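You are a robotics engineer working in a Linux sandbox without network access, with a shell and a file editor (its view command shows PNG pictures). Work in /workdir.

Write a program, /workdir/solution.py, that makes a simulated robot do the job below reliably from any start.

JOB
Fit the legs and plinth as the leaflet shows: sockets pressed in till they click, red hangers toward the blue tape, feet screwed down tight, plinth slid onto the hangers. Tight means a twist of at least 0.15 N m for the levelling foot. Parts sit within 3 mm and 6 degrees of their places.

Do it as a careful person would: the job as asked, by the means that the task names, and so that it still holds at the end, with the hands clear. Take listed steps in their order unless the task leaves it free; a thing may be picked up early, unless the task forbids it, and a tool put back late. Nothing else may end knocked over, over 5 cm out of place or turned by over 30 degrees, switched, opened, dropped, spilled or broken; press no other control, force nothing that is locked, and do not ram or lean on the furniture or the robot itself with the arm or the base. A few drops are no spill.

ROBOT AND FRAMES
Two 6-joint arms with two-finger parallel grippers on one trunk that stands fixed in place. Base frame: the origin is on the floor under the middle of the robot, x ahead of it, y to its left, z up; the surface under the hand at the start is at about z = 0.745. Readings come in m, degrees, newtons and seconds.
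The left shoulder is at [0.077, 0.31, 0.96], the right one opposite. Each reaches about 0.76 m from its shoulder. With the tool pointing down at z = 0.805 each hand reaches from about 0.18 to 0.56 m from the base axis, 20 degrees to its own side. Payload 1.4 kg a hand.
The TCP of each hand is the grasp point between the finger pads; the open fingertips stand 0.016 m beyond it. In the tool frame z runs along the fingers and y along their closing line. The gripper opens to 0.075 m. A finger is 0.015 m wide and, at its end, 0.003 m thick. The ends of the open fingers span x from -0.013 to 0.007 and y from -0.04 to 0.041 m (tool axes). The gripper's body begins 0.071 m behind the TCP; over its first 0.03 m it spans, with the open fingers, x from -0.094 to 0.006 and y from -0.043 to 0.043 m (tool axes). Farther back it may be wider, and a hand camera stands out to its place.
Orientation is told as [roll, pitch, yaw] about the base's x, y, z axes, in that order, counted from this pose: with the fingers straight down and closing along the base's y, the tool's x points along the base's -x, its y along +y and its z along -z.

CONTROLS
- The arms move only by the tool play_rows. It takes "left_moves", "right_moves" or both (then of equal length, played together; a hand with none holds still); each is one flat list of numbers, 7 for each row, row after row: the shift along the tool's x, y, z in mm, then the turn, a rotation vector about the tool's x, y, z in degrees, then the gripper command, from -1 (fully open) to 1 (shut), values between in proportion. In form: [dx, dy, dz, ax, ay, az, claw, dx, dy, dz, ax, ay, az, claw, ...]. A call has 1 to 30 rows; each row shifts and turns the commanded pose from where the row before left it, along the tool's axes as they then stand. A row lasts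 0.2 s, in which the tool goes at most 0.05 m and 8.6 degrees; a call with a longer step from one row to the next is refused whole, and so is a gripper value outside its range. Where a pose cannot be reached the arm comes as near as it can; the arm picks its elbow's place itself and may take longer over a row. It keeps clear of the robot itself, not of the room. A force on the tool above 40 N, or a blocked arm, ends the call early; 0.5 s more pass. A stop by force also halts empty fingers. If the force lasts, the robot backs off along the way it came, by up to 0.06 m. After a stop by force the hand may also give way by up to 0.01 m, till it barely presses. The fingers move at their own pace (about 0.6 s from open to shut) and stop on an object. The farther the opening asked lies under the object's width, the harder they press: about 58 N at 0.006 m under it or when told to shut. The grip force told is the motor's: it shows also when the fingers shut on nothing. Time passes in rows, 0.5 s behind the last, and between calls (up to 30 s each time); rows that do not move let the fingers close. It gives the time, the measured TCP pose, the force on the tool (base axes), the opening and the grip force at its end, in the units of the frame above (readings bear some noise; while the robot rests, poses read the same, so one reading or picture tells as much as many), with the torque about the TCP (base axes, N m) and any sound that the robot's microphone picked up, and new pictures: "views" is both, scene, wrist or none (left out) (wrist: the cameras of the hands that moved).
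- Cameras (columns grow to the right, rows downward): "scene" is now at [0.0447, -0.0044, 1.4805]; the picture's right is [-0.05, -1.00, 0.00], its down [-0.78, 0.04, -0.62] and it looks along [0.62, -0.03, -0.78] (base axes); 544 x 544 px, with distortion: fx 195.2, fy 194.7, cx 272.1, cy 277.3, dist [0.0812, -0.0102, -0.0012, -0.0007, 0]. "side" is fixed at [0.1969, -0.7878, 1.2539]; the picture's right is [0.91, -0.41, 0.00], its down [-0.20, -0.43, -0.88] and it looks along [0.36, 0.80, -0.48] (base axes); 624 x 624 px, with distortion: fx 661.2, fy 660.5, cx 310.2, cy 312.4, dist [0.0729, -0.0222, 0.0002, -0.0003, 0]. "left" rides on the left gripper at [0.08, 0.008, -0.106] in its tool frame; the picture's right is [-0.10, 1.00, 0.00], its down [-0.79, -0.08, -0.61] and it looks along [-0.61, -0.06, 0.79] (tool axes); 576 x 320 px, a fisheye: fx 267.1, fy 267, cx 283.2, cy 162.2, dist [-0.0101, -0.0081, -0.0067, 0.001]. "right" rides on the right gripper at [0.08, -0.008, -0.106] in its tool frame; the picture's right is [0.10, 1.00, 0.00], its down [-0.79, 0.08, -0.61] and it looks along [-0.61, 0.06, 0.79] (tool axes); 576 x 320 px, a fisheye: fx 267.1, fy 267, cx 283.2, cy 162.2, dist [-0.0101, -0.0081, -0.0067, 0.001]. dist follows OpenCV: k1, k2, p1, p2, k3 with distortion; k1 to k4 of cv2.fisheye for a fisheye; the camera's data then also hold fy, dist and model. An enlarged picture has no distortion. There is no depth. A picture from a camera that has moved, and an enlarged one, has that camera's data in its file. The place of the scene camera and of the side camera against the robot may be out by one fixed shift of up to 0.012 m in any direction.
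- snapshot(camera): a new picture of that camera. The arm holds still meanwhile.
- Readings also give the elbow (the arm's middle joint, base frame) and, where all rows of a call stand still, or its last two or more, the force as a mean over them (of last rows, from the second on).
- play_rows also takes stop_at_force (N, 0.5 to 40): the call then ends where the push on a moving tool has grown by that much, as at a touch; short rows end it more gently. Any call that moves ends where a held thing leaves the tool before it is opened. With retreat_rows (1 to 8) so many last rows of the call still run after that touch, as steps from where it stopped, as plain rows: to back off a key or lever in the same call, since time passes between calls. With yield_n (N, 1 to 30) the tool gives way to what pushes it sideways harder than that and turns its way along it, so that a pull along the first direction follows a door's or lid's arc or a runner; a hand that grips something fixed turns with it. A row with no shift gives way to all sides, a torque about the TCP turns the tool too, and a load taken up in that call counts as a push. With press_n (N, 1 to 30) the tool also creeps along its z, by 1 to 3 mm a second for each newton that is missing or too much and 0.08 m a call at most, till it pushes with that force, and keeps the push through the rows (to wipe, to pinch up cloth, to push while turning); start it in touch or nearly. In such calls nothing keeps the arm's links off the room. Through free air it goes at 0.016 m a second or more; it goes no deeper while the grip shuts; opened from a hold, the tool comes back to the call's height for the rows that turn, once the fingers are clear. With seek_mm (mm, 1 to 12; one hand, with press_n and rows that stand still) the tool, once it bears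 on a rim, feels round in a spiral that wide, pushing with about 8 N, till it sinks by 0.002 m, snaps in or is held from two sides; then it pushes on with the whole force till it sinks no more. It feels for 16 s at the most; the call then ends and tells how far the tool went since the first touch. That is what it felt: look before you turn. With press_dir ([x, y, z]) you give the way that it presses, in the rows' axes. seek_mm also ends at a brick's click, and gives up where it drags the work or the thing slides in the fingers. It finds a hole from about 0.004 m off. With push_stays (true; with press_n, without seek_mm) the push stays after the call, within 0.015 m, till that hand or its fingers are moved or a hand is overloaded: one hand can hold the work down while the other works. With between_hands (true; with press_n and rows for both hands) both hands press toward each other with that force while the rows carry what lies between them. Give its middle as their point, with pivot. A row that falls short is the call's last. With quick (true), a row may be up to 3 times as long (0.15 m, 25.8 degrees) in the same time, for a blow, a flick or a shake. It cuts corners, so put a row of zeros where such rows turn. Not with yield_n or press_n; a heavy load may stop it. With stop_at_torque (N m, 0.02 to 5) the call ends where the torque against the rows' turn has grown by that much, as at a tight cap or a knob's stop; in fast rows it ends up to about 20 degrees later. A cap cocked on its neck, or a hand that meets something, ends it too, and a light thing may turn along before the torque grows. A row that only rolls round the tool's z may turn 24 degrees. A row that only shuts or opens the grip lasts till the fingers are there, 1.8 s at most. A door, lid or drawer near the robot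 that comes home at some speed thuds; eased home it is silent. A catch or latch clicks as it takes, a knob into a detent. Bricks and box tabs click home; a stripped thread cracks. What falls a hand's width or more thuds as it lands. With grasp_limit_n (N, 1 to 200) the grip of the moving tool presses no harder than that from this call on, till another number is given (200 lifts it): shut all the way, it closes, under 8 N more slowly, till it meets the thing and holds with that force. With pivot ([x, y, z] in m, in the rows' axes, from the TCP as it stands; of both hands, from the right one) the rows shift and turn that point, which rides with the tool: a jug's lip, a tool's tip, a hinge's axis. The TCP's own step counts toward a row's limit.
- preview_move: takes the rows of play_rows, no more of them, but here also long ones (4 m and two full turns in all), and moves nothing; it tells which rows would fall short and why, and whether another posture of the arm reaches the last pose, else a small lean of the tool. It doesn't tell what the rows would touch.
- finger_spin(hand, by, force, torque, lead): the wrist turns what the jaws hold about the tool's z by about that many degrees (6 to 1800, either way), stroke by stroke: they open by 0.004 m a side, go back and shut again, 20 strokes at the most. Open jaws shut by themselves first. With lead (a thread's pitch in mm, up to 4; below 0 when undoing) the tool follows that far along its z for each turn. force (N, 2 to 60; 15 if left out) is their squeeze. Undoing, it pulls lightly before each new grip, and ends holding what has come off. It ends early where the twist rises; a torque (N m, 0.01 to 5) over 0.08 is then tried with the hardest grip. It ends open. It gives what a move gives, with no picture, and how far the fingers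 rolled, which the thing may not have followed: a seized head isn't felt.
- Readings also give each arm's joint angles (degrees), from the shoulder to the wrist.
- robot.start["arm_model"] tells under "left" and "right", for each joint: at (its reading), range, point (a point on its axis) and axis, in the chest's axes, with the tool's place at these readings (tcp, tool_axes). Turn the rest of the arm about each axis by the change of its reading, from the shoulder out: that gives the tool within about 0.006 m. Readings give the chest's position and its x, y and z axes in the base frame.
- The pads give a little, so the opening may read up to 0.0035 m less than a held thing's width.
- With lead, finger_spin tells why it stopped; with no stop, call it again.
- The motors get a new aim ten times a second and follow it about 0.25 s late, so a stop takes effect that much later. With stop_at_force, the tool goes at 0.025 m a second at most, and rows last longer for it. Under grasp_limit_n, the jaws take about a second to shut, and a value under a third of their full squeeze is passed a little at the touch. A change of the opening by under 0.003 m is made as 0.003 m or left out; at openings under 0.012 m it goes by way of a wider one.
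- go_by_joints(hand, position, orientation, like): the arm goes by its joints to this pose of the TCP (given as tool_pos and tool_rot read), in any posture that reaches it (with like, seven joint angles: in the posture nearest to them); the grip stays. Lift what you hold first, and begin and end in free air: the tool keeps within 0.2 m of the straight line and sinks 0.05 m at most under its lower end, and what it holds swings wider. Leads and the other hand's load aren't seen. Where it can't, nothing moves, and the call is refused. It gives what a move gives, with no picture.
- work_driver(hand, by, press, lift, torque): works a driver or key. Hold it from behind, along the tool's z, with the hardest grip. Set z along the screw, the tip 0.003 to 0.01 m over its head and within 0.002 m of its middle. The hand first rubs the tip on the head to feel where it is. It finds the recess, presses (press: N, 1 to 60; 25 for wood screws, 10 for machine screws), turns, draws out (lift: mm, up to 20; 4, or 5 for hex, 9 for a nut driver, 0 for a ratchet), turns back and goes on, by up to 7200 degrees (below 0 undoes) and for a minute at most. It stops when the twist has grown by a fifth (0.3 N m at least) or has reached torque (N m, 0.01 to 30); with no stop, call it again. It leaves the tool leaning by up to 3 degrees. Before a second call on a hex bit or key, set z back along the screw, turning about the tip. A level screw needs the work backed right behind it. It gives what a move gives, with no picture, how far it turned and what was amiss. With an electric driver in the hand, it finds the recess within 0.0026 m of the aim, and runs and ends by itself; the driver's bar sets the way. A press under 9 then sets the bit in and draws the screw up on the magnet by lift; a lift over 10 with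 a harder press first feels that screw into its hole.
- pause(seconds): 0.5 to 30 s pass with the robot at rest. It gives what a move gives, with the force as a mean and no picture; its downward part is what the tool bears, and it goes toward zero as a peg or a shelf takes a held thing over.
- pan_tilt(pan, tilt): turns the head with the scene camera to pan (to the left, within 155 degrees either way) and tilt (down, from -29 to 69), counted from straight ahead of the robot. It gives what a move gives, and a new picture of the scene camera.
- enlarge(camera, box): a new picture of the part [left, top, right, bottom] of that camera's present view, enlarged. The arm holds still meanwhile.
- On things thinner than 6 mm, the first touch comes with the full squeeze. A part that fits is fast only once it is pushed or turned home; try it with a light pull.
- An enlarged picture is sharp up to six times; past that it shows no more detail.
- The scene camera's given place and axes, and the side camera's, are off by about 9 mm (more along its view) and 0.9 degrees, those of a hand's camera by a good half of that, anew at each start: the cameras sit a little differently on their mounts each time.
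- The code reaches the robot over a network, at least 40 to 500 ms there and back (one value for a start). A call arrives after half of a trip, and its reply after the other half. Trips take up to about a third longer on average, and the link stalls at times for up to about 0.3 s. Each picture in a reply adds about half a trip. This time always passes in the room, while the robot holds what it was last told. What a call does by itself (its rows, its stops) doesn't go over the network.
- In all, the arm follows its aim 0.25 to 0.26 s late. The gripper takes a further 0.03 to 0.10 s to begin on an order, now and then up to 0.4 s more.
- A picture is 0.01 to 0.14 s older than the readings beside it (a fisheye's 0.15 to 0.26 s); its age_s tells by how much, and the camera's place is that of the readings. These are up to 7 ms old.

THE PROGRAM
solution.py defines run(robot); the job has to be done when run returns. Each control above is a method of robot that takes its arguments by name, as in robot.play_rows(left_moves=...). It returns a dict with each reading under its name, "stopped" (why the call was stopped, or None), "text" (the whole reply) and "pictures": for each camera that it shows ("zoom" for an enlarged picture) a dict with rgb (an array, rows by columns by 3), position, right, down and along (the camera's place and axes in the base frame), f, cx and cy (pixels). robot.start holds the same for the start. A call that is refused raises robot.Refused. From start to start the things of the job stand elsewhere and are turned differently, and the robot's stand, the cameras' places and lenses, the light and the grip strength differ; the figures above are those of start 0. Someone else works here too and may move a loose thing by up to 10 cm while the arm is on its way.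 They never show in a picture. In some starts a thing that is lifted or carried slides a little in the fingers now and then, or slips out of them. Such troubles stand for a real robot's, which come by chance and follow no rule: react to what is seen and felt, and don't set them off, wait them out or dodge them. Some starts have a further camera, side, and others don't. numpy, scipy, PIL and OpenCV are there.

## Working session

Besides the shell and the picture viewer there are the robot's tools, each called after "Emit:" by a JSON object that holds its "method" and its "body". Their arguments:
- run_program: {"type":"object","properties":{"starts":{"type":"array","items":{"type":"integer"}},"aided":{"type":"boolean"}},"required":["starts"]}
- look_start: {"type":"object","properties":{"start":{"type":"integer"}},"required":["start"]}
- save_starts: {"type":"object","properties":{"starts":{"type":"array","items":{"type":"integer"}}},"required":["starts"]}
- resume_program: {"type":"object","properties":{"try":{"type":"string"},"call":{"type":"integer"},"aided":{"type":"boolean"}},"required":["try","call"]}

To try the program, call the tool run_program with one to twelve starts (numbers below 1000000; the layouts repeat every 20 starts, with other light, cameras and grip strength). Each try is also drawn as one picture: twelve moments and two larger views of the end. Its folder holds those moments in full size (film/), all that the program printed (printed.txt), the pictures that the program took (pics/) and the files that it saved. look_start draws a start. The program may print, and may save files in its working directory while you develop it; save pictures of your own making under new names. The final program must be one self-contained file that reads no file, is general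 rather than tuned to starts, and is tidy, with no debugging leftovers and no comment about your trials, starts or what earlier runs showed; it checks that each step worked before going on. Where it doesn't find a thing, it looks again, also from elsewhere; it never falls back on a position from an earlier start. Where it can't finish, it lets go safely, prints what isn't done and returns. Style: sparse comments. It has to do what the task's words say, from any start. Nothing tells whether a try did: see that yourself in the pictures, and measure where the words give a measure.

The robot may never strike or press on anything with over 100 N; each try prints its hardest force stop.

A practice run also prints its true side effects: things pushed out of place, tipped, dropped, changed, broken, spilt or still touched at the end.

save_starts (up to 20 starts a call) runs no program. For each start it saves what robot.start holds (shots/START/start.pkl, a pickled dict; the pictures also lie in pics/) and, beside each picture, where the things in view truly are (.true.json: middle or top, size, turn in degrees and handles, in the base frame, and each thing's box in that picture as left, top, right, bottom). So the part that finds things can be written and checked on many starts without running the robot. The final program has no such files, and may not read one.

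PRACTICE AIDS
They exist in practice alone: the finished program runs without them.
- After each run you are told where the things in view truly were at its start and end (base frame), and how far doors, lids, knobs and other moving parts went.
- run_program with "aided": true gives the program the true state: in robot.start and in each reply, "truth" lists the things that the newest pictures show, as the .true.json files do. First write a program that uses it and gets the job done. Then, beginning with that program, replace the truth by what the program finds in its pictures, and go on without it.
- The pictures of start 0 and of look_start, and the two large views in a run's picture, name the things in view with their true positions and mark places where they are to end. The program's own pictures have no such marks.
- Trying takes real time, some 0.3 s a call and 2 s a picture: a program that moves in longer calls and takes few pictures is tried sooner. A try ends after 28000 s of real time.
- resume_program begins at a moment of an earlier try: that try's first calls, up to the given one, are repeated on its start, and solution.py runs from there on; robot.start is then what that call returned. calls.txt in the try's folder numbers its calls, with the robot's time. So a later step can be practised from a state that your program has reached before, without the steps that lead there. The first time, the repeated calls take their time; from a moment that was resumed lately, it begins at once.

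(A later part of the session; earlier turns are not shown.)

```bash
cd /workdir; cat src/g_plan.py
```

```text
# ---------------------------------------------------------------- choosing grips and ways

PAD = shift(1.5 * MM, 0, 10 * MM)
PLAY = 13 * MM
FAR_LEANS = np.arange(41, 52, 1.0)
# Where the pads meet each part (mm), the yaw of their closing line, the width there (mm), a cost and, if not all will do, the tilts.
CONTACTS = {
    SOCKET: [((0, 0, 13.5), 0, 34.5, 0), ((0, 0, 2), 0, 50, 8)],
    POST: [((0, 0, 48), 0, 26, 0), ((0, 0, 64), 0, 26, 1), ((0, 0, 32), 0, 26, 1), ((0, 0, 15), 0, 26, 2),
           ((4, 0, 70), 0, 26, 7, *(90 - FAR_LEANS)), ((-4, 0, 8), 0, 26, 7, *(-90 - FAR_LEANS)),
           ((7, 0, 73), 0, 26, 14, *(90 - FAR_LEANS)), ((-7, 0, 5), 0, 26, 14, *(-90 - FAR_LEANS))],
    HANGER: [((0, 0, 12), 90, 34.9, 0), ((0, 0, 12), -90, 34.9, 0), ((0, 7.7, 12), 0, 50.2, 2), ((0, 7.7, 12), 180, 50.2, 2)],
    FOOT: [((0, 0, 22), 0, 42.4, 0)],
    PLINTH: [((x, 8, 72), yaw, 16, abs(x) / 25) for x in (0, 25, -25, 50, -50) for yaw in (0, 180)]
    + [((x, -1.2 - 6 * math.sin(a) - 5.5 * abs(math.cos(a)), 42), 90 * side, 35.5, 16, -side * math.degrees(a))
       for x in (85, -85) for side in (1, -1) for a in np.radians([37.5, 41, 45, 49, 52.5, 60, 75, 90, 105, 120])],
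}
MARGINS = {TRAY: 0, BOARD: 0, TRUNK: 0, LEAFLET: 8 * MM}
MAT = (0.016, 0.0)
REGRIP, GRAZING = 7.0, 100.0
SCOOP_TILT, SCOOP_WIDTH = 35, 42 * MM


class Bulk:
    """Things as boxes, to tell how much room they leave."""

    def __init__(self, things, margin=None):
        self.boxes = []
        for thing in things:
            grow = MARGINS.get(thing.kind, 1.5 * MM if thing.place else 3 * MM) if margin is None else margin
            for centre, half, radius in thing.kind.boxes:
                T = thing.T @ pose(None, centre)
                self.boxes.append((T, half, radius, grow, np.abs(T[:3, :3]) @ (half + [radius, radius, 0]) + grow))

    def gap(self, P, radii=0.0, reach=10 * MM, over=None):
        """The least gap, up to `reach`, that each set of balls leaves. With `over`, all lower than that is left out."""
        flat, radii = P.reshape(-1, 3), np.broadcast_to(radii, P.shape[:-1]).ravel()
        gaps = np.full(len(flat), float(reach)) if over is not None else np.minimum(flat[:, 2] - TABLE_Z - radii, reach)
        for T, half, radius, grow, extent in self.boxes:
            if over is not None and T[2, 3] + extent[2] < over:
                continue
            near = np.nonzero(np.abs(flat[:, 1] - T[1, 3]) < extent[1] + reach + radii)[0]
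            near = near[(np.abs(flat[near] - T[:3, 3]) < extent + reach + radii[near, None]).all(1)]
            x, y, z = (np.abs((flat[near] - T[:3, 3]) @ T[:3, :3]) - half).T
            side = np.hypot(np.maximum(x, 0), np.maximum(y, 0)) + np.minimum(np.maximum(x, y), 0) - radius
            apart = np.hypot(np.maximum(side, 0), np.maximum(z, 0)) + np.minimum(np.maximum(side, z), 0)
            gaps[near] = np.minimum(gaps[near], apart - grow - radii[near])
        return gaps.reshape(P.shape[:-1]).min(-1)

    def room(self, tools, balls, reach=10 * MM):
        """The gap that the hand leaves at each tool pose."""
        tools = np.asarray(tools)
        return self.gap(balls[..., :3] @ np.swapaxes(tools[..., :3, :3], -1, -2) + tools[..., None, :3, 3], balls[..., 3], reach)


def freedom(arm, tools, away=0.0):
    """Roughly the degrees that the arm has left to its nearest limit."""
    tools = np.array(tools)
    tools[..., :3, 3] += away - arm.errors[12:15] * MM
    q = joints(arm.hand, tools) - arm.errors[:6]
    return np.minimum(slack(q), (q[..., 2] - 28) / 1.6)


def strain(arm, tools, away=0.0):
    """The cost of the arm's posture at each tool pose, and a step away from it."""
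    free = np.minimum(freedom(arm, tools), freedom(arm, tools, away))
    lean = np.degrees(np.arccos(np.clip(-np.asarray(tools)[..., 2, 2], -1, 1)))
    cost = (lean / 22)**2 + (np.maximum(0, 20 - free) / 7)**2 + 6 * np.maximum(0, 3 - free)
    return np.where((free > 1) & (lean < 72), cost, np.inf)


def crowding(gap):
    return np.where(gap > -2.5 * MM, (np.maximum(0, 8 * MM - gap) / (4 * MM))**2 + GRAZING * (gap < 0.8 * MM), np.inf)


def lifted(arm, T, z=None):
    """T at the height z, drawn in and leaned as far as the elbow and the wrist demand."""
    T = T if z is None else raised(T, z - T[2, 3])
    for _ in range(15):
        q = joints(arm.hand, T) - arm.errors[:6]
        inward = unit([0.06 - T[0, 3], 0.3 * SIDE[arm.hand] - T[1, 3], 0])
        T = nudged(T, np.r_[inward * 6 * MM * (q[2] < 36), np.cross(UP, inward) * 0.03 * (q[3] > 84)])
    return T


def tipped(degrees):
    """The plinth that lies on its clips, raised by its upper edge: it rocks on the clips, then on its lower edge."""
    return about(rot("x", -min(degrees, 20.4)), (0, -8.3, 22.3)) @ rot("x", -max(0, degrees - 20.4))


def scooping(G):
    """Tool poses, in the lying plinth's axes, that bring a fingertip under its edge and lift it to where the fingers shut at G."""
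    shut, edge = tipped(SCOOP_TILT) @ G, np.array([0, 0, 0.088])
    pad = apply(tipped(SCOOP_TILT), edge + [0, (0.016 - SCOOP_WIDTH) / 2, 0])
    lifting = [moved(shut, apply(tipped(degrees), edge) - pad) for degrees in range(0, SCOOP_TILT - 10, 4)]
    return [moved(lifting[0], [0, 0, 0.018])] + lifting + [shut]


class Grips:
    """Tool poses in a part's axes, each with the turns that make no difference to the part."""

    def __init__(self, kind, arms, rows=None):
        if rows is None:
            own = Bulk([Thing(kind, shift(z=1))], 0)
            rows = [(shift(*np.array(point) * MM) @ rot("z", yaw) @ rot("y", tilt) @ DOWN @ inv(PAD), width * MM, cost)
                    for point, yaw, width, cost, *some in CONTACTS[kind] for tilt in some or np.arange(-180, 180, 7.5)]
            rows = [r for r in rows if own.room(raised(r[0], 1), hand_balls("left", r[1], r[1] + PLAY)) > 1 * MM]
        self.kind, self.arms = kind, arms
        self.tools = kind.same @ np.array([r[0] for r in rows])[:, None]
        self.widths, self.costs = np.array([r[1:] for r in rows]).T
        self.dislike = np.zeros((len(arms),) + self.tools.shape[:2])
        self.balls = {arm: np.array([hand_balls(arm.hand, w, w + PLAY) for w in self.widths]) for arm in arms}

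    def strains(self, arm, T, fitting):
        tools = T @ self.tools
        cost = strain(arm, tools, T[:3, :3] @ WAITING[self.kind][:3, 3] if fitting else UP * 0.03) + self.costs[:, None]
        if fitting:
            sight = np.degrees(np.arccos(np.clip(0.61 * tools[..., 2, 0] - 0.79 * tools[..., 2, 2], -1, 1)))
            cost = 2 * cost + (np.maximum(0, sight - 55) / 8)**2
        if fitting and self.kind is SOCKET:
            wrist = tools[..., :2, 3] + tools[..., :2, :3] @ [-0.044, 0, -0.22]
            cost += (np.linalg.norm(wrist - T[:2, 3], axis=-1) / 0.05)**2
        if fitting and self.kind is FOOT:
            cost += (8 / np.maximum(np.isfinite(cost).sum(1, keepdims=True), 0.5))**2
        return np.where(cost < 40, cost, np.inf)

    def rate(self, T, bulk, fitting=False):
        """The cost of holding the part at T, by arm, grip and turn."""
        costs = np.array([self.strains(arm, T, fitting) for arm in self.arms]) + self.dislike
        for arm, cost in zip(self.arms, costs):
            grip, spin = np.nonzero(np.isfinite(cost))
            if len(grip):
                cost[grip, spin] += crowding(bulk.room(T @ self.tools[grip, spin], self.balls[arm][grip]))
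        return costs


class Move:
    """Take the thing, its pose being counted as `start`, with the tool at G in its axes, and bring it to `goal`."""

    def __init__(self, cost, arm=None, thing=None, start=None, G=None, width=None, goal=None, last=True):
        self.cost, self.arm, self.thing, self.start = cost, arm, thing, start
        self.G, self.width, self.goal, self.last = G, width, goal, last


def cheapest(moves):
    return min(moves, key=lambda m: m.cost, default=Move(np.inf))


class Planner:
    def __init__(self, scene, arms):
        self.scene, self.arms = scene, arms
        self.grips = {kind: Grips(kind, arms) for kind in PARTS}
        self.dice = np.random.default_rng(0)

    def bulk(self, *without):
        trunk = Thing(TRUNK, shift(*np.mean([arm.errors[12:15] for arm in self.arms], 0) * MM))
        return Bulk([thing for thing in self.scene.things if thing not in without] + [trunk])

    def vary(self, amount):
        """Shuffles the costs of the grips, so that what has just failed is not planned again."""
        for grips in self.grips.values():
            arms, tools, spins = grips.dislike.shape
            grips.dislike = amount * (self.dice.random((arms, 1, 1)) + self.dice.random((arms, tools, 1)) + self.dice.random((arms, 1, spins)))

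    def spots(self, kind, turns, bulk, keep_clear=None, far_too=False):
        """Level, roomy poses to put a part down at, with a cost. With keep_clear, away from the floor and from that."""
        scene, found = self.scene, []
        grid = [(x, y, 0) for x in np.arange(-0.125, 0.13, 0.03) for y in np.arange(-0.48, 0.481, 0.03)]
        grid = apply(scene.tray.T, [p for p in grid if abs(p[0] - MAT[0]) > 0.15 or abs(p[1] - MAT[1]) > 0.165])
        if keep_clear is None:
            grid = np.r_[grid, apply(scene.board.T, [(x * MM, y * MM, 0) for x in (-20, 0, 20) for y in (-85, -50, -12, 30, 70)])]
        grid[:, 2] = scene.ground(grid)
        tall = bulk.gap(grid[:, None] + UP * 0.025, 0, 0.1, over=0.78)
        far = [np.hypot(grid[:, 0] - 0.06, grid[:, 1] - 0.3 * SIDE[arm.hand]) for arm in self.arms]
        left, right = (np.maximum(np.abs(d - 0.35) - 0.06, 0) / 0.04 for d in far)
        outer = [np.abs(d - 0.47) / 0.02 for d in far] if far_too else []
        for R in turns:
            R = moved(R, -apply(R, kind.shape.middle))
            R = raised(R, -apply(R, kind.shape.corners)[:, 2].min())
            P = apply(R, kind.shape.points[::5])
            under = P[P[:, 2] < 6 * MM] * [1, 1, 0]
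            rim = grid[:, None] + under + unit(under) * 10 * MM
            fine = np.ptp(scene.ground(rim.reshape(-1, 3)).reshape(len(grid), -1), axis=1) == 0
            for z in set(grid[fine, 2]):
                here = fine & (grid[:, 2] == z)
                fine[here] = bulk.gap(grid[here, None] + P, 0, 12 * MM, over=z + 3 * MM) > 9 * MM
            if keep_clear is not None and fine.any():
                fine[fine] = keep_clear.gap(grid[fine, None] + P, 0, 0.04, over=0) > 0.035
            cost = np.where(fine, (0.1 - tall) / 0.025, np.inf)
            chosen = set()
            for ease in (left + right, 2 * left, 2 * right):
                first = np.argmin(cost + ease)
                chosen |= {first, np.argmin(cost + ease + 9 * (np.linalg.norm(grid - grid[first], axis=1) < 0.06))}
            chosen |= {np.argmin(cost + ease) for ease in outer}
            found += [(moved(R, grid[i]), cost[i] / 2) for i in sorted(chosen) if fine[i]]
        return found

    def route(self, thing, goals, bulk, fitting, turns=()):
        """The first move of the cheapest way to one of the goals, perhaps by way of putting the thing down."""
        grips = self.grips[thing.kind]
        start = grips.rate(thing.T, bulk)
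        if not goals or not np.isfinite(start).any():
            return Move(np.inf)
        stops = goals + self.spots(thing.kind, turns, bulk, far_too=len(turns) > 12) if turns else goals
        rates = [grips.rate(T, bulk, fitting and i < len(goals)) for i, (T, _) in enumerate(stops)]
        holding, extra = np.array([r.min(-1) for r in rates]), np.array([cost for _, cost in stops])
        ending = np.arange(len(stops)) < len(goals)
        onward = np.where(ending, extra, np.inf)
        for _ in range(3):
            in_hand = (holding + onward[:, None, None]).min(0)
            onward = np.where(ending, extra, (holding + in_hand).min((1, 2)) + extra + REGRIP * (1 + (thing.kind is FOOT)))
        total = start.min(-1) + holding + onward[:, None, None]
        stop, arm, grip = np.unravel_index(total.argmin(), total.shape)
        taken, put = start[arm, grip].argmin(), rates[stop][arm, grip].argmin()
        G = grips.tools[grip, put]
        return Move(total.min(), self.arms[arm], thing, thing.T @ grips.tools[grip, taken] @ inv(G), G, grips.widths[grip],
                    stops[stop][0], ending[stop])

    def intruders(self, kind, T, margin):
        """The loose things that lie where a thing of this kind is to be."""
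        bulk = Bulk([Thing(kind, T)], margin)
        return [thing for thing in self.scene.loose if bulk.gap(apply(thing.T, thing.kind.shape.points), over=0) < 0]

    def out_of_the_way(self, thing, *boards):
        kind, bulk = thing.kind, self.bulk(thing)
        keep_clear = Bulk([Thing(BOARD, T) for T in (self.scene.board.T, *boards)] + [thing], 10 * MM)
        for rests in (kind.rests[:1], kind.rests):
            goals = self.spots(kind, [T for rest in rests for T in kind.lying(rest, 30)], bulk, keep_clear)
            move = self.route(thing, goals, bulk, False)
            if move.cost < GRAZING:
                break
        move.last = False
        return move

    def towards(self, place, begun=None):
        """The next move that brings a part to the place, or clears the way for one."""
        kind, seat = place.kind, self.scene.board.T @ place.T
        things = [thing for thing in self.scene.loose if thing.kind is kind]
        for thing in self.intruders(kind, seat, 6 * MM):
            if thing.kind is not kind or len(things) > 1:
                return self.out_of_the_way(thing)
        best = cheapest(self.route(thing, [(seat, 0)], self.bulk(thing), True) for thing in things)
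        things.sort(key=lambda t: self.grips[kind].rate(t.T, self.bulk(t)).min() + 3 * (t.T[2, 2] < 0.9) - 9 * (t is begun))
        for rests, enough in ((kind.rests[:1], REGRIP + 5), (kind.rests, np.inf)):
            turns = [T for rest in rests for T in kind.lying(rest, 15 if len(kind.same) > 2 and len(rests) == 1 else 30)]
            for thing in things:
                if best.cost < enough:
                    return best
                move = self.route(thing, [(seat, 0)], self.bulk(thing), True, turns)
                best = cheapest([best, move])
                if move.cost < GRAZING:
                    return best
        return best if best.cost < GRAZING or not things else cheapest([best, self.make_room(things, seat)])

    def make_room(self, things, seat):
        """Moves a neighbour that keeps the hand from the parts or from their place."""
        wanted = []
        for T, thing in [(seat, None)] + [(thing.T, thing) for thing in things]:
            def rate(*without):
                return self.grips[things[0].kind].rate(T, self.bulk(thing, *without), thing is None).min()

            now, alone = min(rate(), 50), rate(*self.scene.loose)
            for other in self.scene.loose:
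                apart = size(other.middle - T[:3, 3])
                if other is not thing and apart < 0.22 and alone < now - 3:
                    wanted.append((min(rate(other), 50) - now + 10 * apart, other))
        for _, other in sorted(wanted, key=lambda w: w[0]):
            move = self.out_of_the_way(other)
            if move.cost < GRAZING:
                return move
        return Move(np.inf)

    def hold_for(self, thing, *poses, fitting=False):
        """The best grip on a fitted thing, good also with the floor at each of the given poses."""
        grips = self.grips[thing.kind]
        cost = grips.rate(thing.T, self.bulk(thing), fitting)
        for T in poses:
            cost += [grips.strains(arm, T @ thing.place.at, False) for arm in self.arms]
        arm, grip, spin = np.unravel_index(cost.argmin(), cost.shape)
        return Move(cost.min(), self.arms[arm], thing, thing.T, grips.tools[grip, spin], grips.widths[grip])

    def scoop(self, plinth):
        """The best grip by which to raise the plinth off its clips."""
        bulk, moves = self.bulk(plinth), []
        for arm, x, yaw, tilt in itertools.product(self.arms, range(-60, 61, 20), (0, 180), (0, -10, 10, -20, 20)):
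            G = shift(x * MM, 8 * MM, 85 * MM) @ rot("z", yaw) @ rot("y", tilt) @ DOWN @ inv(PAD)
            tools = shift(z=9 * MM) @ plinth.T @ np.array(scooping(G) + [tipped(degrees) @ G for degrees in (50, 70, 90)])
            cost = strain(arm, tools, UP * 0.02) + crowding(bulk.room(tools, hand_balls(arm.hand, 0.016, SCOOP_WIDTH)))
            moves.append(Move(cost.max() + abs(x) / 20 + abs(tilt) / 3 + self.dice.random(), arm, plinth, plinth.T, G, 0.016))
        return cheapest(moves)

    def better_board(self):
        """Poses of the floor at which the rest of the work is much easier than now, the best first."""
        scene, now = self.scene, self.scene.board.T
        todo = [p for p in scene.places if not p.done and p.kind in (SOCKET, FOOT, PLINTH)]

        legs, plinth = Bulk([Thing(p.kind, now @ p.T) for p in scene.places[:-1]], 1.5 * MM), self.grips[PLINTH]
        extra = {PLINTH: np.array([crowding(legs.room(now @ scene.places[-1].T @ plinth.tools, plinth.balls[arm][:, None])) for arm in self.arms])}
        for thing in (thing for thing in scene.loose if thing.kind is PLINTH):
            extra[PLINTH] += np.minimum(plinth.rate(thing.T, Bulk([scene.tray])), 1.5 * REGRIP)

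        def effort(B):
            return sum(min(60, (np.array([self.grips[p.kind].strains(arm, B @ p.T, True) for arm in self.arms]) + extra.get(p.kind, 0)).min())
                       * max(1, p.tries) for p in todo)

        present, found = effort(now), []
        fixed, rim = Bulk([scene.tray, scene.leaflet]), BOARD.shape.points[:170] - UP * 0.012
        for dx, dy, yaw in itertools.product(np.arange(-0.1, 0.03, 0.02), np.arange(-0.04, 0.05, 0.02), range(-20, 21, 10)):
            B = moved(now, [dx, dy, 0]) @ rot("z", yaw)
            price = 8 + math.hypot(dx, dy) / 0.03 + abs(yaw) / 8
            on_mat = np.abs(apply(inv(scene.tray.T), B[:3, 3])[:2] - MAT).max() < 0.085
            if on_mat and price + len(todo) < present and fixed.gap(apply(B, rim), over=TRAY_Z + 3 * MM) > 6 * MM:
                found.append((effort(B) + price, B))
        log("  board effort", present, min([cost for cost, _ in found], default=0))  #DBG
        return [B for cost, B in sorted(found, key=lambda f: f[0])[:12] if cost < present]

    def way(self, arm, start, goal, balls, bulk):
        """Tool poses that lead to the goal clear of everything: up, across by the joints and down, or else a way round."""
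        ends = np.array([start, goal])
        room, free = np.minimum(bulk.room(ends, balls), 7 * MM), min(freedom(arm, ends).min() - 2, 0)

        def lack(tools, slope=0.08, most=11 * MM):
            apart = np.linalg.norm(np.array(tools)[:, None, :3, 3] - ends[:, :3, 3], axis=-1)
            wanted = np.minimum((room - 3 * MM + slope * apart).min(1), most)
            return max((wanted - bulk.room(tools, balls, most)).max(), (free - freedom(arm, tools).min()) * 3 * MM, 0)

        ways = []
        for z in np.arange(ends[:, 2, 3].min(), 1.06, 0.02):
            a, b = (lifted(arm, T, z) if z > T[2, 3] + 1e-6 else T for T in ends)
            across = swing(arm.hand, a, b, 6)
            tools = line(start, a, 25 * MM) + across + line(b, goal, 20 * MM)
            ways.append((lack(tools), round(lack([a] + across, 1, 26 * MM), 3), z, tools))
            if not any(ways[-1][:2]):
                break
        short, _, _, tools = min(ways)
        if short > 2 * MM:
            round_about = self.detour(arm, start, goal, lambda A, B: not lack(swing(arm.hand, A, B, 3)))
            log("  detour", short / MM, len(round_about))  #DBG
            if round_about:
                return [T for A, B in zip(round_about, round_about[1:]) for T in swing(arm.hand, A, B, 3)]
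        if short > 12 * MM:
            raise Trouble("there is no clear way for the hand")
        return tools

    def detour(self, arm, start, goal, clear):
        """Poses from start to goal with clear swings between them: two random trees are grown till they meet."""
        trees = [[(joints(arm.hand, T), [T])] for T in (start, goal)]
        a, b = trees[0][0][0], trees[1][0][0]
        for i in range(1500):
            own, other = trees[i % 2], trees[1 - i % 2]
            aim = a + (b - a) * self.dice.random() + self.dice.normal(0, 18, 6)
            q, path = min(own, key=lambda node: size(node[0] - aim))
            q = q + unit(aim - q) * self.dice.uniform(3, 20)
            path = path + [links(arm.hand, q)[6]]
            if clear(*path[-2:]):
                own.append((q, path))
                rest = min(other, key=lambda node: size(node[0] - q))[1]
                if clear(path[-1], rest[-1]):
                    path = rest + path[::-1] if i % 2 else path + rest[::-1]
                    for k in range(len(path) - 2, 0, -1):
                        if clear(path[k - 1], path[k + 1]):
                            del path[k]
                    return path
        return []

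    def stroke(self, foot):
        """The arm, the grip and the span of yaw (degrees) that turn a foot the farthest clockwise in one go."""
        grips, bulk, best = self.grips[FOOT], self.bulk(foot), (0, None, None, 0)
        T = pose(None, foot.T[:3, 3])
        for arm, costs in zip(self.arms, grips.rate(T, bulk)):
            for tools, cost in zip(grips.tools, costs):
                for first in np.nonzero(np.isfinite(cost))[0]:
                    run = cost[first - np.arange(11)]
                    worth = np.arange(11) / (4 + np.maximum.accumulate(run))
                    if worth.max() > best[0]:
                        best = worth.max(), arm, tools[first], 15 * worth.argmax()
        return best[1:]
```

```bash
cd /workdir; cat src/i_job.py
```

```text
# ---------------------------------------------------------------- the job

# To start a part by one corner: that corner's distance from the axis and height (mm), the tilt, how far it is set in (mm),
# and the force that holds it down.
CORNERS = {SOCKET: (24, -10, 7, 2.2, 4.5), POST: (18.4, 0, 10, 6, 3), HANGER: (18.8, 0, 10, -5, 3)}
PITCH, FOOT_WIDTH = 3 * MM, 42.4 * MM
# The twist that is ordered on a foot, in N m: well over the 0.15 that is asked for, as the joints' friction takes its share.
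TWIST = 0.55


def hooked(T):
    """Whether the plinth, at T in its seat's axes, has both clips round their hangers and not in front of them."""
    return np.abs(apply(T, [[0.085, 0, 0.035], [-0.085, 0, 0.035]])[:, 1]).max() < 4.2 * MM


class Job(Hands):
    def see_board(self, views, thing):
        """Finds the floor in a wide and a close view, leaving out of it a part whose pose is in doubt."""
        scene, B = self.scene, self.scene.board.T
        shape, blockers = scene.assembly(thing), self.blockers(scene.loose)
        if thing and thing is not self.held:
            blockers.append(thing.blocker(2.5 * MM))
        best, above = Fit(B), blockers + [part.blocker(1.5 * MM) for part in scene.fitted]
        for prior in (spread(3, 0.8, self.arm.pose, B), spread([12, 12, 3], [0.8, 0.8, 3]), spread([45, 45, 3], [0.8, 0.8, 10])):
            found = fit(shape, hunt(shape, B, views[0], prior, blockers).T, views, spread(3, 0.8), blockers, reaches=(3, 2, 2))
            best = max(best, found, key=lambda f: f.merit)
            bare = fit(BOARD.shape, best.T, views[:1], spread(0.01, 0.01), above, reaches=(2,))
            if bare.good(0.85, 40):
                break
        dbg(f"floor {bare.support:.2f}", views[0], shape, B, best, blockers)  #DBG
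        if not (best.good(0.7) or bare.good(0.8, 40)):
            raise Trouble("the floor is not where it was")
        scene.move_board(best.T)
        return best.T

    def see_fitted(self, view, B, place):
        """Fits the part at a place; it may have sunk to its seat, and lean a little."""
        others = [(p.kind.shape.solids, B @ p.at, 0.3 * MM) for p in self.scene.places if p.thing and p is not place]
        blockers = self.blockers(self.scene.loose) + others + [(BOARD.shape.solids, B, -1 * MM)]
        kind, seat = place.kind, B @ place.T
        found = hunt(kind.shape, raised(seat, place.height * 0.7), view, spread([1.2, 1.2, 2.5 + 0.4 * place.height / MM], 2), blockers)
        dbg("fitted " + kind.name, view, kind.shape, seat, found, blockers)  #DBG
        return found

    def look_at(self, place):
        """Looks at a place and measures the held part anew. Returns the floor's pose as the hand sees it, and the close view."""
        seat = self.scene.board.T @ place.T
        axis = seat[:3, 3] + UP * np.array([[BOARD_Z - seat[2, 3]], [TOUCH[place.kind]]])
        parts = [around(apply(seat, place.kind.shape.corners), 0.015)] + ([self.held_corners()] if self.held else [])
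        views = [self.arm.look(np.concatenate([around(axis, margin)] + parts)) for margin in (0.13, 0.045)]
        if self.held:
            self.in_hand(views[1])
        return self.see_board(views, place.thing), views[1]

    def approach(self, place):
        """Brings the held part over its place. Returns the seat's pose on the floor, which follows a post that leans."""
        arm, kind = self.arm, place.kind
        for _ in range(3):
            aimed = self.scene.board.T @ place.T @ WAITING[kind] @ inv(self.H)
            self.travel(aimed if kind is PLINTH else lifted(arm, aimed))
            B, view = self.look_at(place)
            seated = B @ place.T @ inv(self.H)
            room = self.plan.bulk(self.held).room(seated, hand_balls(arm.hand, arm.width, arm.width))
            if min(freedom(arm, seated), freedom(arm, seated, UP * TOUCH[kind])) < 0 or room < -5 * MM or angle(seated[:3, 2], -UP) > 72:
                raise Trouble(f"the {kind.name} does not lie in the fingers as it should")
            change = offset(aimed, B @ place.T @ WAITING[kind] @ inv(self.H))
            if size(change[:3]) < 8 * MM and size(change[3:]) < 0.12:
                break
        if place.base is None or place.base.kind is not POST:
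            return place.T
        found, foot = self.see_fitted(view, B, place.base), B @ place.base.T
        if found.count > 40 and found.support < 0.5:
            raise Trouble("the post is not in its place")
        if not found.good() or size(off_axis(POST, found.T, foot, view)[:2]) > 4 * MM:
            return place.T
        top = apply(found.T, UP * 0.078)
        ray = top - view.T[:3, 3]
        x, y, _ = apply(inv(foot), top + ray * (apply(foot, UP * 0.078)[2] - top[2]) / ray[2])
        log("  post's top", x / MM, y / MM)  #DBG
        return shift(*np.clip([x, y], -2 * MM, 2 * MM)) @ place.T

    def poise(self, place, on_floor, start):
        """Brings the held part by sight to `start` in the seat's axes, and returns the seat's pose."""
        seat = self.scene.board.T @ on_floor
        self.glide(raised(seat @ start, 6 * MM) @ inv(self.H), 8 * MM)
        for _ in range(2):
            self.glide(seat @ start @ inv(self.H), 4 * MM)
            self.arm.settle(seat @ start @ inv(self.H), 1 * MM, 2)
            seat = self.look_at(place)[0] @ on_floor
            miss = offset(self.arm.pose @ self.H, seat @ start)
            log("  poised", mmdeg(miss))  #DBG
            if size(miss[:3]) > 15 * MM:
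                raise Trouble(f"the {place.kind.name} or the floor has moved")
            if size(miss[:3]) < 3.5 * MM:
                break
        self.arm.settle(seat @ start @ inv(self.H), 0.8 * MM, 2)
        return seat

    def bearing(self, share=0.5):
        """Returns what makes an order from a pose of the held part and a force on a point of it."""
        arm, H = self.arm, self.H
        bias = offset(arm.read, arm.ordered) * share
        return lambda T, force, at=(0, 0, 0): arm.pushing(nudged(arm.aim(T @ inv(H)), bias), force, apply(H, at))

    def height(self, seat):
        return (inv(seat) @ self.arm.pose @ self.H)[2, 3]

    def start_by_corner(self, place, on_floor, attempt):
        """Dips one corner in with the part tilted, draws it against the sides, and sets the part upright."""
        kind = place.kind
        radius, low, tilt, inset, weight = CORNERS[kind]

        def at(d, degrees, share, depth):
            corner = (d * radius + UP * low) * MM
            return (pose(turn(np.cross(UP, d) * math.radians(degrees)), corner - d * inset * share * MM + UP * (TOUCH[kind] - depth * MM))
                    @ pose(None, -corner))

        ways = [unit([x, y, 0]) for x, y in square(2)]
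        tools = np.array([self.scene.board.T @ on_floor @ at(d, tilt, 1, -4) @ inv(self.H) for d in ways])
        cost = strain(self.arm, tools) + crowding(self.plan.bulk(self.held).room(tools, hand_balls(self.arm.hand, *[self.arm.width] * 2)) + 2 * MM)
        d = ways[np.argsort(cost)[attempt % max(1, np.sum(cost < cost.min() + 8))]]
        seat = self.poise(place, on_floor, at(d, tilt, 1, -4))
        bear, corner, down = self.bearing(), (d * radius + UP * low) * MM, -UP * weight
        side = seat[:3, :3] @ d * np.sign(inset) * 2.8
        sway = np.cross(UP, side) * (0.45 if kind is SOCKET else 0)
        rows = [bear(seat @ at(d, tilt, 1, depth), down * t, corner) for depth, t in ((-2, 0), (0, 0.2), (1.5, 0.6), (2, 1), (2, 1))]
        rows += [bear(seat @ at(d, tilt, 1 - t, 2), down + side * t + sway * s, corner)
                 for t, s in zip(np.minimum(np.arange(1, 13) / 8, 1), np.tile([1, 1, -1, -1], 3))]
        rows += [bear(seat @ at(d, degrees, 0, 2), down - UP + side, corner) for degrees in np.linspace(tilt, -1, 10)]
        rows += [bear(seat @ at(d, 0, 0, 2 + i * 0.4) @ rot("z", 1.2 * math.sin(i * 1.3)), down - UP + side * (1 - i / 14), corner * (1 - i / 14))
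                 for i in range(15)]
        self.go(rows)
        log("  corner", seat[:3, :3] @ d, cost, "lean", angle(self.arm.pose[:3, 2], -UP), "depth", (TOUCH[kind] - self.height(seat)) / MM, mmdeg(offset(seat, self.arm.pose @ self.H)))  #DBG
        return seat, bear, self.height(seat) < TOUCH[kind] - 6.5 * MM or self.seen_in(place, on_floor, 2.3 * MM)

    def start_foot(self, place, on_floor, attempt):
        """Stirs the stem round on the post. It is in when pushes from all sides no longer shift it."""
        seat = self.poise(place, on_floor, shift(z=TOUCH[FOOT] + 4 * MM))
        bear, touch, tips = self.bearing(), raised(seat, TOUCH[FOOT] - 2 * MM), []
        rows = [bear(raised(touch, z * MM), -UP * force) for z, force in ((4, 0), (2, 0.5), (0, 1.5), (0, 3), (0, 3))]
        rows += [bear(touch, np.array([math.cos(a) * force, math.sin(a) * force, -3]))
                 for a, force in zip(np.arange(24) * 0.8 + attempt, np.linspace(0.8, 2.6, 24))]
        self.go(rows + [bear(touch, -UP * 3)])
        log("  stirred", (TOUCH[FOOT] - self.height(seat)) / MM, mmdeg(offset(seat, self.arm.pose @ self.H)))  #DBG
        for x, y in ((1, 0), (-1, 0), (0, 1), (0, -1)):
            self.go([bear(touch, np.array([x * force, y * force, -1.5])) for force in (0, 1, 2, 3, 3)])
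            tips.append((self.arm.pose @ self.H)[:2, 3])
        self.go([bear(touch, -UP * 2)] * 2)
        log("  side test", np.ptp(tips, axis=0) / MM, (TOUCH[FOOT] - self.height(seat)) / MM)  #DBG
        travel = np.ptp(tips, axis=0).max()
        return seat, bear, travel < 7.5 * MM or travel < 12 * MM and self.seen_in(place, on_floor, 0.8 * MM)

    def start_plinth(self, place, on_floor, attempt):
        """Lays the plinth against the hangers, and slides it to and fro on them till the clips drop on."""
        def at(x, y, depth):
            return shift(x * MM, y * MM, TOUCH[PLINTH] - depth * MM)

        seat = self.poise(place, on_floor, at(0, 2, -5))
        bear, against, middle = self.bearing(1), -seat[:3, 1] * 1.5, (0, 0, 30 * MM)
        rows = [bear(seat @ at(0, 2 - 3.5 * t, -5 + 2 * t), against * t, middle) for t in (0.25, 0.5, 0.75, 1, 1)]
        rows += [bear(seat @ at(0, -1.5, depth), against - UP * force, middle) for depth, force in ((-1, 0.5), (1, 1.5), (3, 2.5), (4, 3), (5, 3))]
        self.go(rows)
        for span in (4, 8, 12):
            log("  plinth", (TOUCH[PLINTH] - self.height(seat)) / MM, mmdeg(offset(seat, self.arm.pose @ self.H)))  #DBG
            if self.height(seat) < TOUCH[PLINTH] - 6 * MM:
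                break
            self.go([bear(seat @ at(span * math.sin(a) * (-1)**attempt, -1, 5) @ rot("y", 0.7 * math.sin(3 * a)),
                          against * math.cos(a / 2)**2 - UP * 3, middle) for a in np.linspace(0, 2 * math.pi, 25)])
        return seat, bear, self.seen_in(place, on_floor, 5.5 * MM)

    def seen_in(self, place, on_floor, depth):
        """Whether the held part is seen on the seat's axis, and by `depth` lower than where it first touches."""
        T = inv(self.look_at(place)[0] @ on_floor) @ self.arm.pose @ self.H
        log("  in?", T[0, 3] / MM, T[1, 3] / MM, (TOUCH[place.kind] - T[2, 3]) / MM, yaw_of(T))  #DBG
        return T[2, 3] < TOUCH[place.kind] - depth and (hooked(T) if place.kind is PLINTH else size(T[:2, 3]) < 3.5 * MM)

    def draw_out(self, place, on_floor, bear):
        """Lifts the held part a little after a miss. Returns whether it has come free."""
        T = self.arm.pose @ self.H
        self.go([bear(raised(T, z) @ rot("z", math.sin(i * 1.3)), UP * 0) for i, z in enumerate(np.linspace(0, 11 * MM, 8))]
                + [bear(raised(T, 11 * MM), UP * 0)])
        return place.kind is not SOCKET or not self.seen_in(place, on_floor, 0.5 * MM)

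    def slide_home(self, seat, bear, force):
        """Works the part down to its seat with small wriggles."""
        spin = 0.3 if self.held.kind is PLINTH else 1.0
        heights = np.r_[np.arange(self.height(seat), -2 * MM, -2.5 * MM), [-2 * MM] * 6]
        self.go([bear(raised(seat, z) @ rot("z", spin * math.sin(i * 1.3)) @ rot("xy"[i // 4 % 2], 0.6 * math.sin(i * 1.57)), -UP * force)
                 for i, z in enumerate(heights)] + [bear(seat, -UP * force)])
        log("  slid", mmdeg(offset(seat, self.arm.pose @ self.H)))  #DBG

    def press_home(self, seat, bear):
        """Presses harder and harder till the socket clicks. Returns whether it did."""
        arm, last = self.arm, 4
        arm.heard = ""
        for force in (14, 22, 30, 38):
            stop = arm.play([bear(seat, -UP * f) for f in np.linspace(last, force, 4)] + [bear(seat, -UP * force)] * 2)
            log("  press", force, mmdeg(offset(seat, arm.pose @ self.H)), arm.force, stop, arm.heard)  #DBG
            if "snap" in arm.heard or stop:
                break
            last = force
        arm.play(line(arm.ordered, bear(seat, -UP * 2), 10 * MM, 3))
        return "snap" in arm.heard

    def first_turn(self, seat, bear):
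        """Turns a foot as far as the hand can go round, so that its thread holds."""
        start = raised(seat, self.height(seat))
        turns = [start @ rot("z", -degrees) for degrees in range(0, 150, 6)]
        tools = np.array(turns) @ inv(self.H)
        room = self.plan.bulk(self.held).room(tools, hand_balls(self.arm.hand, self.arm.width, self.arm.width + PLAY))
        count = max(1, np.cumprod((room > 3 * MM) & (freedom(self.arm, tools) > 5)).sum())
        self.go([bear(T, -UP * 3) for T in turns[:count]])
        log("  first turn", count * 6, mmdeg(offset(seat, self.arm.pose @ self.H)))  #DBG

    def fit_held(self, place):
        kind, thing = place.kind, self.held
        start = {FOOT: self.start_foot, PLINTH: self.start_plinth}.get(kind, self.start_by_corner)
        on_floor = self.approach(place)
        place.tries = max(1, place.tries)
        for attempt in range(6):
            seat, bear, started = start(place, on_floor, attempt)
            if started or not self.draw_out(place, on_floor, bear):
                break
        else:
            raise Trouble(f"the {kind.name} does not go in")
        self.scene.loose.remove(thing)
        place.fill(thing, self.height(seat))
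        self.push_home(place, seat, bear)

    def push_home(self, place, seat, bear):
        thing, clicked = place.thing, False
        if place.kind is SOCKET:
            clicked = self.press_home(seat, bear)
        elif place.kind is FOOT:
            self.first_turn(seat, bear)
        else:
            self.slide_home(seat, bear, 2 + 2 * min(place.tries, 4))
        place.fill(thing, 0 if clicked else self.height(seat))
        place.done = clicked
        thing.T = self.scene.board.T @ place.at
        self.open(thing, self.held_width + 1 * MM)
        self.inspect(place, clicked)

    def inspect(self, place, clicked):
        """Looks at a part that has been let go at its place, and notes whether it is home."""
        kind, felt = place.kind, place.height
        B, view = self.look_at(place)
        found = self.see_fitted(view, B, place)
        miss, lean = off_axis(kind, found.T, B @ place.T, view), angle(found.T[:3, 2], B[:3, 2])
        log("  inspect", kind.name, miss / MM, "lean", lean, "felt", felt / MM, clicked)  #DBG
        if not found.good(0.55, 20) or not (hooked(inv(B @ place.T) @ found.T) if kind is PLINTH else size(miss[:2]) < 5 * MM):
            raise Trouble(f"the {kind.name} is not seen in its place")
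        if kind is SOCKET:
            place.done = miss[2] < (3.5 * MM if clicked else 1 * MM * (place.tries > 1))
        elif kind is not FOOT:
            place.done = min(miss[2], (miss[2] + felt) / 2) < (1.5 + 0.7 * place.tries) * MM and lean < 5
        place.fill(place.thing, 0 if place.done else miss[2])
        self.scene.move_board(B)

    def regrip(self, move):
        """Takes hold of a part that is at its place. Returns the floor's pose as the hand sees it."""
        place = move.thing.place
        for _ in range(2):
            before = move.thing.T
            self.hover(move)
            B, view = self.look_at(place)
            if size(offset(before, move.thing.T)[:3]) < 8 * MM:
                break
        found = self.see_fitted(view, B, place)
        miss = off_axis(place.kind, found.T, B @ place.T, view)
        if not found.good(0.55, 20) or size(miss[:2]) > 8 * MM:
            raise Trouble(f"the {place.kind.name} is not seen in its place")
        middle = place.kind.shape.middle
        move.thing.T = moved(found.T, apply(B @ place.T, middle) + miss - apply(found.T, middle))
        self.take(move)
        return B

    def finish(self, place):
        """Pushes again on a part that is at its place but not home, or starts it anew if it is not really in."""
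        thing = place.thing
        place.tries += 1
        move = self.plan.hold_for(thing, fitting=True)
        if move.cost == np.inf:
            raise Trouble(f"the {place.kind.name} cannot be gripped where it is")
        seat = self.regrip(move) @ place.T
        bear = self.bearing(0)
        if (self.height(seat) > TOUCH[place.kind] - 2 * MM or place.tries % 4 == 0) and self.draw_out(place, place.T, bear):
            place.clear()
            self.scene.loose.append(thing)
            self.glide(raised(seat, TOUCH[place.kind] + 10 * MM) @ inv(self.H), 4 * MM)
            self.fit_held(place)
        else:
            self.push_home(place, seat, bear)

    def holds_twist(self):
        """Twists the held foot while pressing on it, so that the floor stays put. Returns whether it turns no further."""
        arm = self.arm
        for i in range(9):
            before = arm.read
            arm.play(line(arm.ordered, arm.pushing(before, -UP * 10, self.H[:3, 3], -UP * TWIST), 12 * MM, 2))
            turned = -math.degrees(offset(before, arm.read)[5])
            log("    twist", turned, arm.reply[arm.hand + "_ft_torque"], arm.force, arm.width / MM)  #DBG
            if i and turned < 0.6:
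                arm.play(line(arm.ordered, arm.pushing(arm.read, -UP * 14, self.H[:3, 3], -UP * 1.35 * TWIST), 12 * MM, 2))
                log("    harder", -math.degrees(offset(before, arm.read)[5]), arm.reply[arm.hand + "_ft_torque"])  #DBG
                return True
        return False

    def wind(self, T, span, near):
        """Turns the held foot through one stroke, slowly when it is near its seat. Returns the turn and whether it is tight."""
        arm, start, tight = self.arm, self.arm.read, False

        def order(degrees, force):
            return arm.pushing(arm.aim(T @ rot("z", -degrees) @ inv(self.H)), -UP * force, self.H[:3, 3])

        if near:
            self.go([order(0, force) for force in (2, 4, 6, 8)])
        stop = arm.play([order(s, 8 if near else 2) for s in np.linspace(0, span, 1 + math.ceil(span / (3 if near else 8)))[1:]],
                        stop_at_torque=0.15 if near else 0.25)
        log("  wound", -math.degrees(offset(start, arm.read)[5]), span, near, stop, arm.reply[arm.hand + "_ft_torque"], arm.width / MM)  #DBG
        if stop and arm.width > FOOT_WIDTH - 6 * MM:
            arm.grip(0, grasp_limit_n=200)
            tight = self.holds_twist()
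        return -math.degrees(offset(start, arm.read)[5]), tight

    def screw(self, place):
        """Turns a foot down stroke by stroke till it is seen on its seat and holds against the twist."""
        foot, gaps, sunk, tight, near, before = place.thing, [], 0.0, False, False, None
        arm, G, span = self.plan.stroke(foot)
        if not span:
            raise Trouble("the foot cannot be turned where it is")
        foot.T = planned = pose(None, foot.T[:3, 3])
        self.hover(Move(0, arm, foot, G=G, width=FOOT_WIDTH))
        self.H = inv(G)
        for _ in range(10 + 1500 // span):
            B, view = self.look_at(place)
            found = self.see_fitted(view, B, place)
            miss = off_axis(FOOT, found.T, B @ place.T, view)
            if not found.good(0.5, 20) or size(miss[:2]) > 6 * MM:
                raise Trouble("the foot is not on its post")
            gaps.append(miss[2] + sunk)
            gap = np.median(gaps[-5:]) - sunk
            dragged = near and wrap(yaw_of(before) - yaw_of(B)) > 8
            log("  stroke: gap", gap / MM, miss / MM, "yaw", yaw_of(B), B[:2, 3], tight, dragged)  #DBG
            place.done = (tight or dragged) and min(gap, miss[2]) < 1.5 * MM
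            place.fill(foot, 0 if place.done else gap)
            T, before = pose(None, (B @ place.at)[:3, 3] + miss * [1, 1, 0]), B
            if place.done or size((T - planned)[:2, 3]) > 12 * MM:
                break
            self.go([arm.aim(T @ rot("z", -s) @ G) for s in np.arange(max(0, -math.degrees(offset(T @ G, arm.pose)[5])), 4, -8)])
            self.glide(T @ G, 10 * MM)
            arm.settle(T @ G, 1.5 * MM, 2)
            near = gap - PITCH * span / 360 < 1 * MM
            arm.grip(0, grasp_limit_n=200 if near else 25)
            if abs(arm.width - FOOT_WIDTH) > 4 * MM:
                raise Trouble("the foot is not in the fingers")
            turned, tight = self.wind(T, span, near)
            sunk += PITCH * turned / 360
            arm.play(line(arm.ordered, arm.read, 10 * MM))
            arm.grip(FOOT_WIDTH + PLAY, grasp_limit_n=200)
        self.scene.move_board(self.scene.board.T)
        self.open(foot, FOOT_WIDTH)

    def carry_out(self, move, place=None):
        log("MOVE", move.arm.hand, move.thing.kind.name, move.cost, move.last, move.start[:3, 3], move.goal[:3, 3], angle((move.start @ move.G)[:3, 2], -UP), angle((move.goal @ move.G)[:3, 2], -UP))  #DBG
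        if self.fetch(move):
            if move.last:
                self.fit_held(place)
            else:
                self.put_down(move.goal)

    def shift_board(self):
        """Draws the floor by a fitted part to where the rest of the work is within easy reach, if it is not now."""
        scene, plan = self.scene, self.plan
        for B in plan.better_board():
            move = cheapest(plan.hold_for(thing, B) for thing in scene.fitted if thing.place.done and thing.kind in (SOCKET, POST))
            way = line(scene.board.T, B, 20 * MM)
            blocking = {thing for T in [scene.board.T] + way for thing in plan.intruders(BOARD, T, 12 * MM)}
            clearing = [plan.out_of_the_way(thing, *way) for thing in blocking]
            if max(m.cost for m in [move] + clearing) >= GRAZING:
                continue
            if clearing:
                self.carry_out(cheapest(clearing))
                return True
            log("DRAG", move.arm.hand, mmdeg(offset(scene.board.T, B)))  #DBG
            arm, start = move.arm, scene.board.T
            self.regrip(move)
            if size(offset(start, scene.board.T)[:3]) < 10 * MM:
                grasped = inv(scene.board.T) @ arm.pose
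                self.go([arm.aim(T @ grasped) for T in line(scene.board.T, B, 5 * MM, 1.5)])
                arm.settle(B @ grasped, 4 * MM, 2)
                scene.move_board(arm.pose @ inv(grasped))
                log("  dragged", mmdeg(offset(B, scene.board.T)), arm.force)  #DBG
            self.open(move.thing, move.width)
            self.survey()
            return True
        return False

    def next_place(self):
        """Near sockets go in first, so that the floor can be drawn by them; of the other parts the far ones."""
        for kind in PARTS:
            todo = [place for place in self.scene.places if place.kind is kind and not place.done]
            if todo:
                return min(todo, key=lambda p: (self.scene.board.T @ p.T)[0, 3] * (1 if kind is SOCKET else -1) - bool(p.thing))
        return None

    def step(self, place, begun):
        """Does one thing toward filling the place. Returns the part that it has begun with, if any."""
        if (not place.thing or place.tries > 1) and sum(p.done for p in self.scene.places) >= 2 and self.shift_board():
            return None
        if place.thing:
            return self.screw(place) if place.kind is FOOT else self.finish(place)
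        for thing in self.scene.loose:
            if thing.kind is place.kind is PLINTH and thing.T[2, 1] > 0.9:
                return self.stand_up(thing)
        move = self.plan.towards(place, begun)
        if move.cost == np.inf:
            raise Trouble(f"no {place.kind.name} can be brought to its place")
        self.carry_out(move, place)
        return move.thing

    def let_go(self):
        """After trouble: leaves the held part where it is safe, and takes the hand away."""
        arm = self.arm
        if self.held and not self.held.place:
            try:
                self.go(line(arm.ordered, arm.read) + line(arm.read, arm.aim(lifted(arm, arm.pose, arm.pose[2, 3] + 0.03)), 8 * MM))
                return self.set_aside()
            except Trouble:
                log("TROUBLE in let_go", traceback.format_exc()[-60:])  #DBG
                if self.held:
                    arm.play(line(arm.ordered, arm.aim(self.scene.grounded(self.held.kind.shape, arm.pose @ self.H) @ inv(self.H)), 8 * MM),
                             stop_at_force=8)
        if arm:
            arm.play(line(arm.ordered, arm.read, 10 * MM))
            self.held = None
            arm.grip(arm.width + PLAY if arm.claw > 0.9 else arm.width, grasp_limit_n=200)
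            arm.play(line(arm.ordered, arm.aim(lifted(arm, backed(arm.pose, 0.05))), 10 * MM))

    def prepare(self, attempt):
        for arm in self.arms:
            self.park(arm)
        if attempt:
            self.robot.pan_tilt(pan=(-1)**attempt * 8, tilt=50)
            self.scene.forget()
        self.survey()
        before = self.scene.board.T
        learnt = [self.calibrate(arm) for arm in self.arms]
        self.survey()
        if not all(learnt) or size(offset(before, self.scene.board.T) * [1, 1, 1, 0.1, 0.1, 0.1]) > 3 * MM:
            raise Trouble("the hands' cameras do not agree with the head's")

    def work(self):
        prepared, begun, troubles, fresh = False, None, 0, True
        for _ in range(150):
            try:
                if not prepared:
                    self.prepare(troubles)
                    prepared, troubles, fresh = True, 0, True
                if not fresh or self.next_place() is None:
                    self.survey()
                place = self.next_place()
                if place is None:
                    return
                if not fresh and troubles > 1 and not place.thing:
                    self.look_again(place.kind)
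                done, fresh = sum(p.done for p in self.scene.places), True
                begun = self.step(place, begun)
                if sum(p.done for p in self.scene.places) > done:
                    troubles = 0
                    self.plan.vary(0)
            except Exception as trouble:
                log("TROUBLE", trouble if isinstance(trouble, Trouble) else traceback.format_exc())  #DBG
                troubles, fresh = troubles + 1, False
                self.let_go()
                self.plan.vary(1.5 * (troubles - 1))
                if troubles > 8:
                    print("Giving up:", trouble)
                    return


def run(robot):
    job = Job(robot)
    job.work()
    undone = [place.kind.name for place in job.scene.places if not place.done]
    if undone:
        print("Not done:", ", ".join(f"{undone.count(name)} x {name}" for name in dict.fromkeys(undone)))
```

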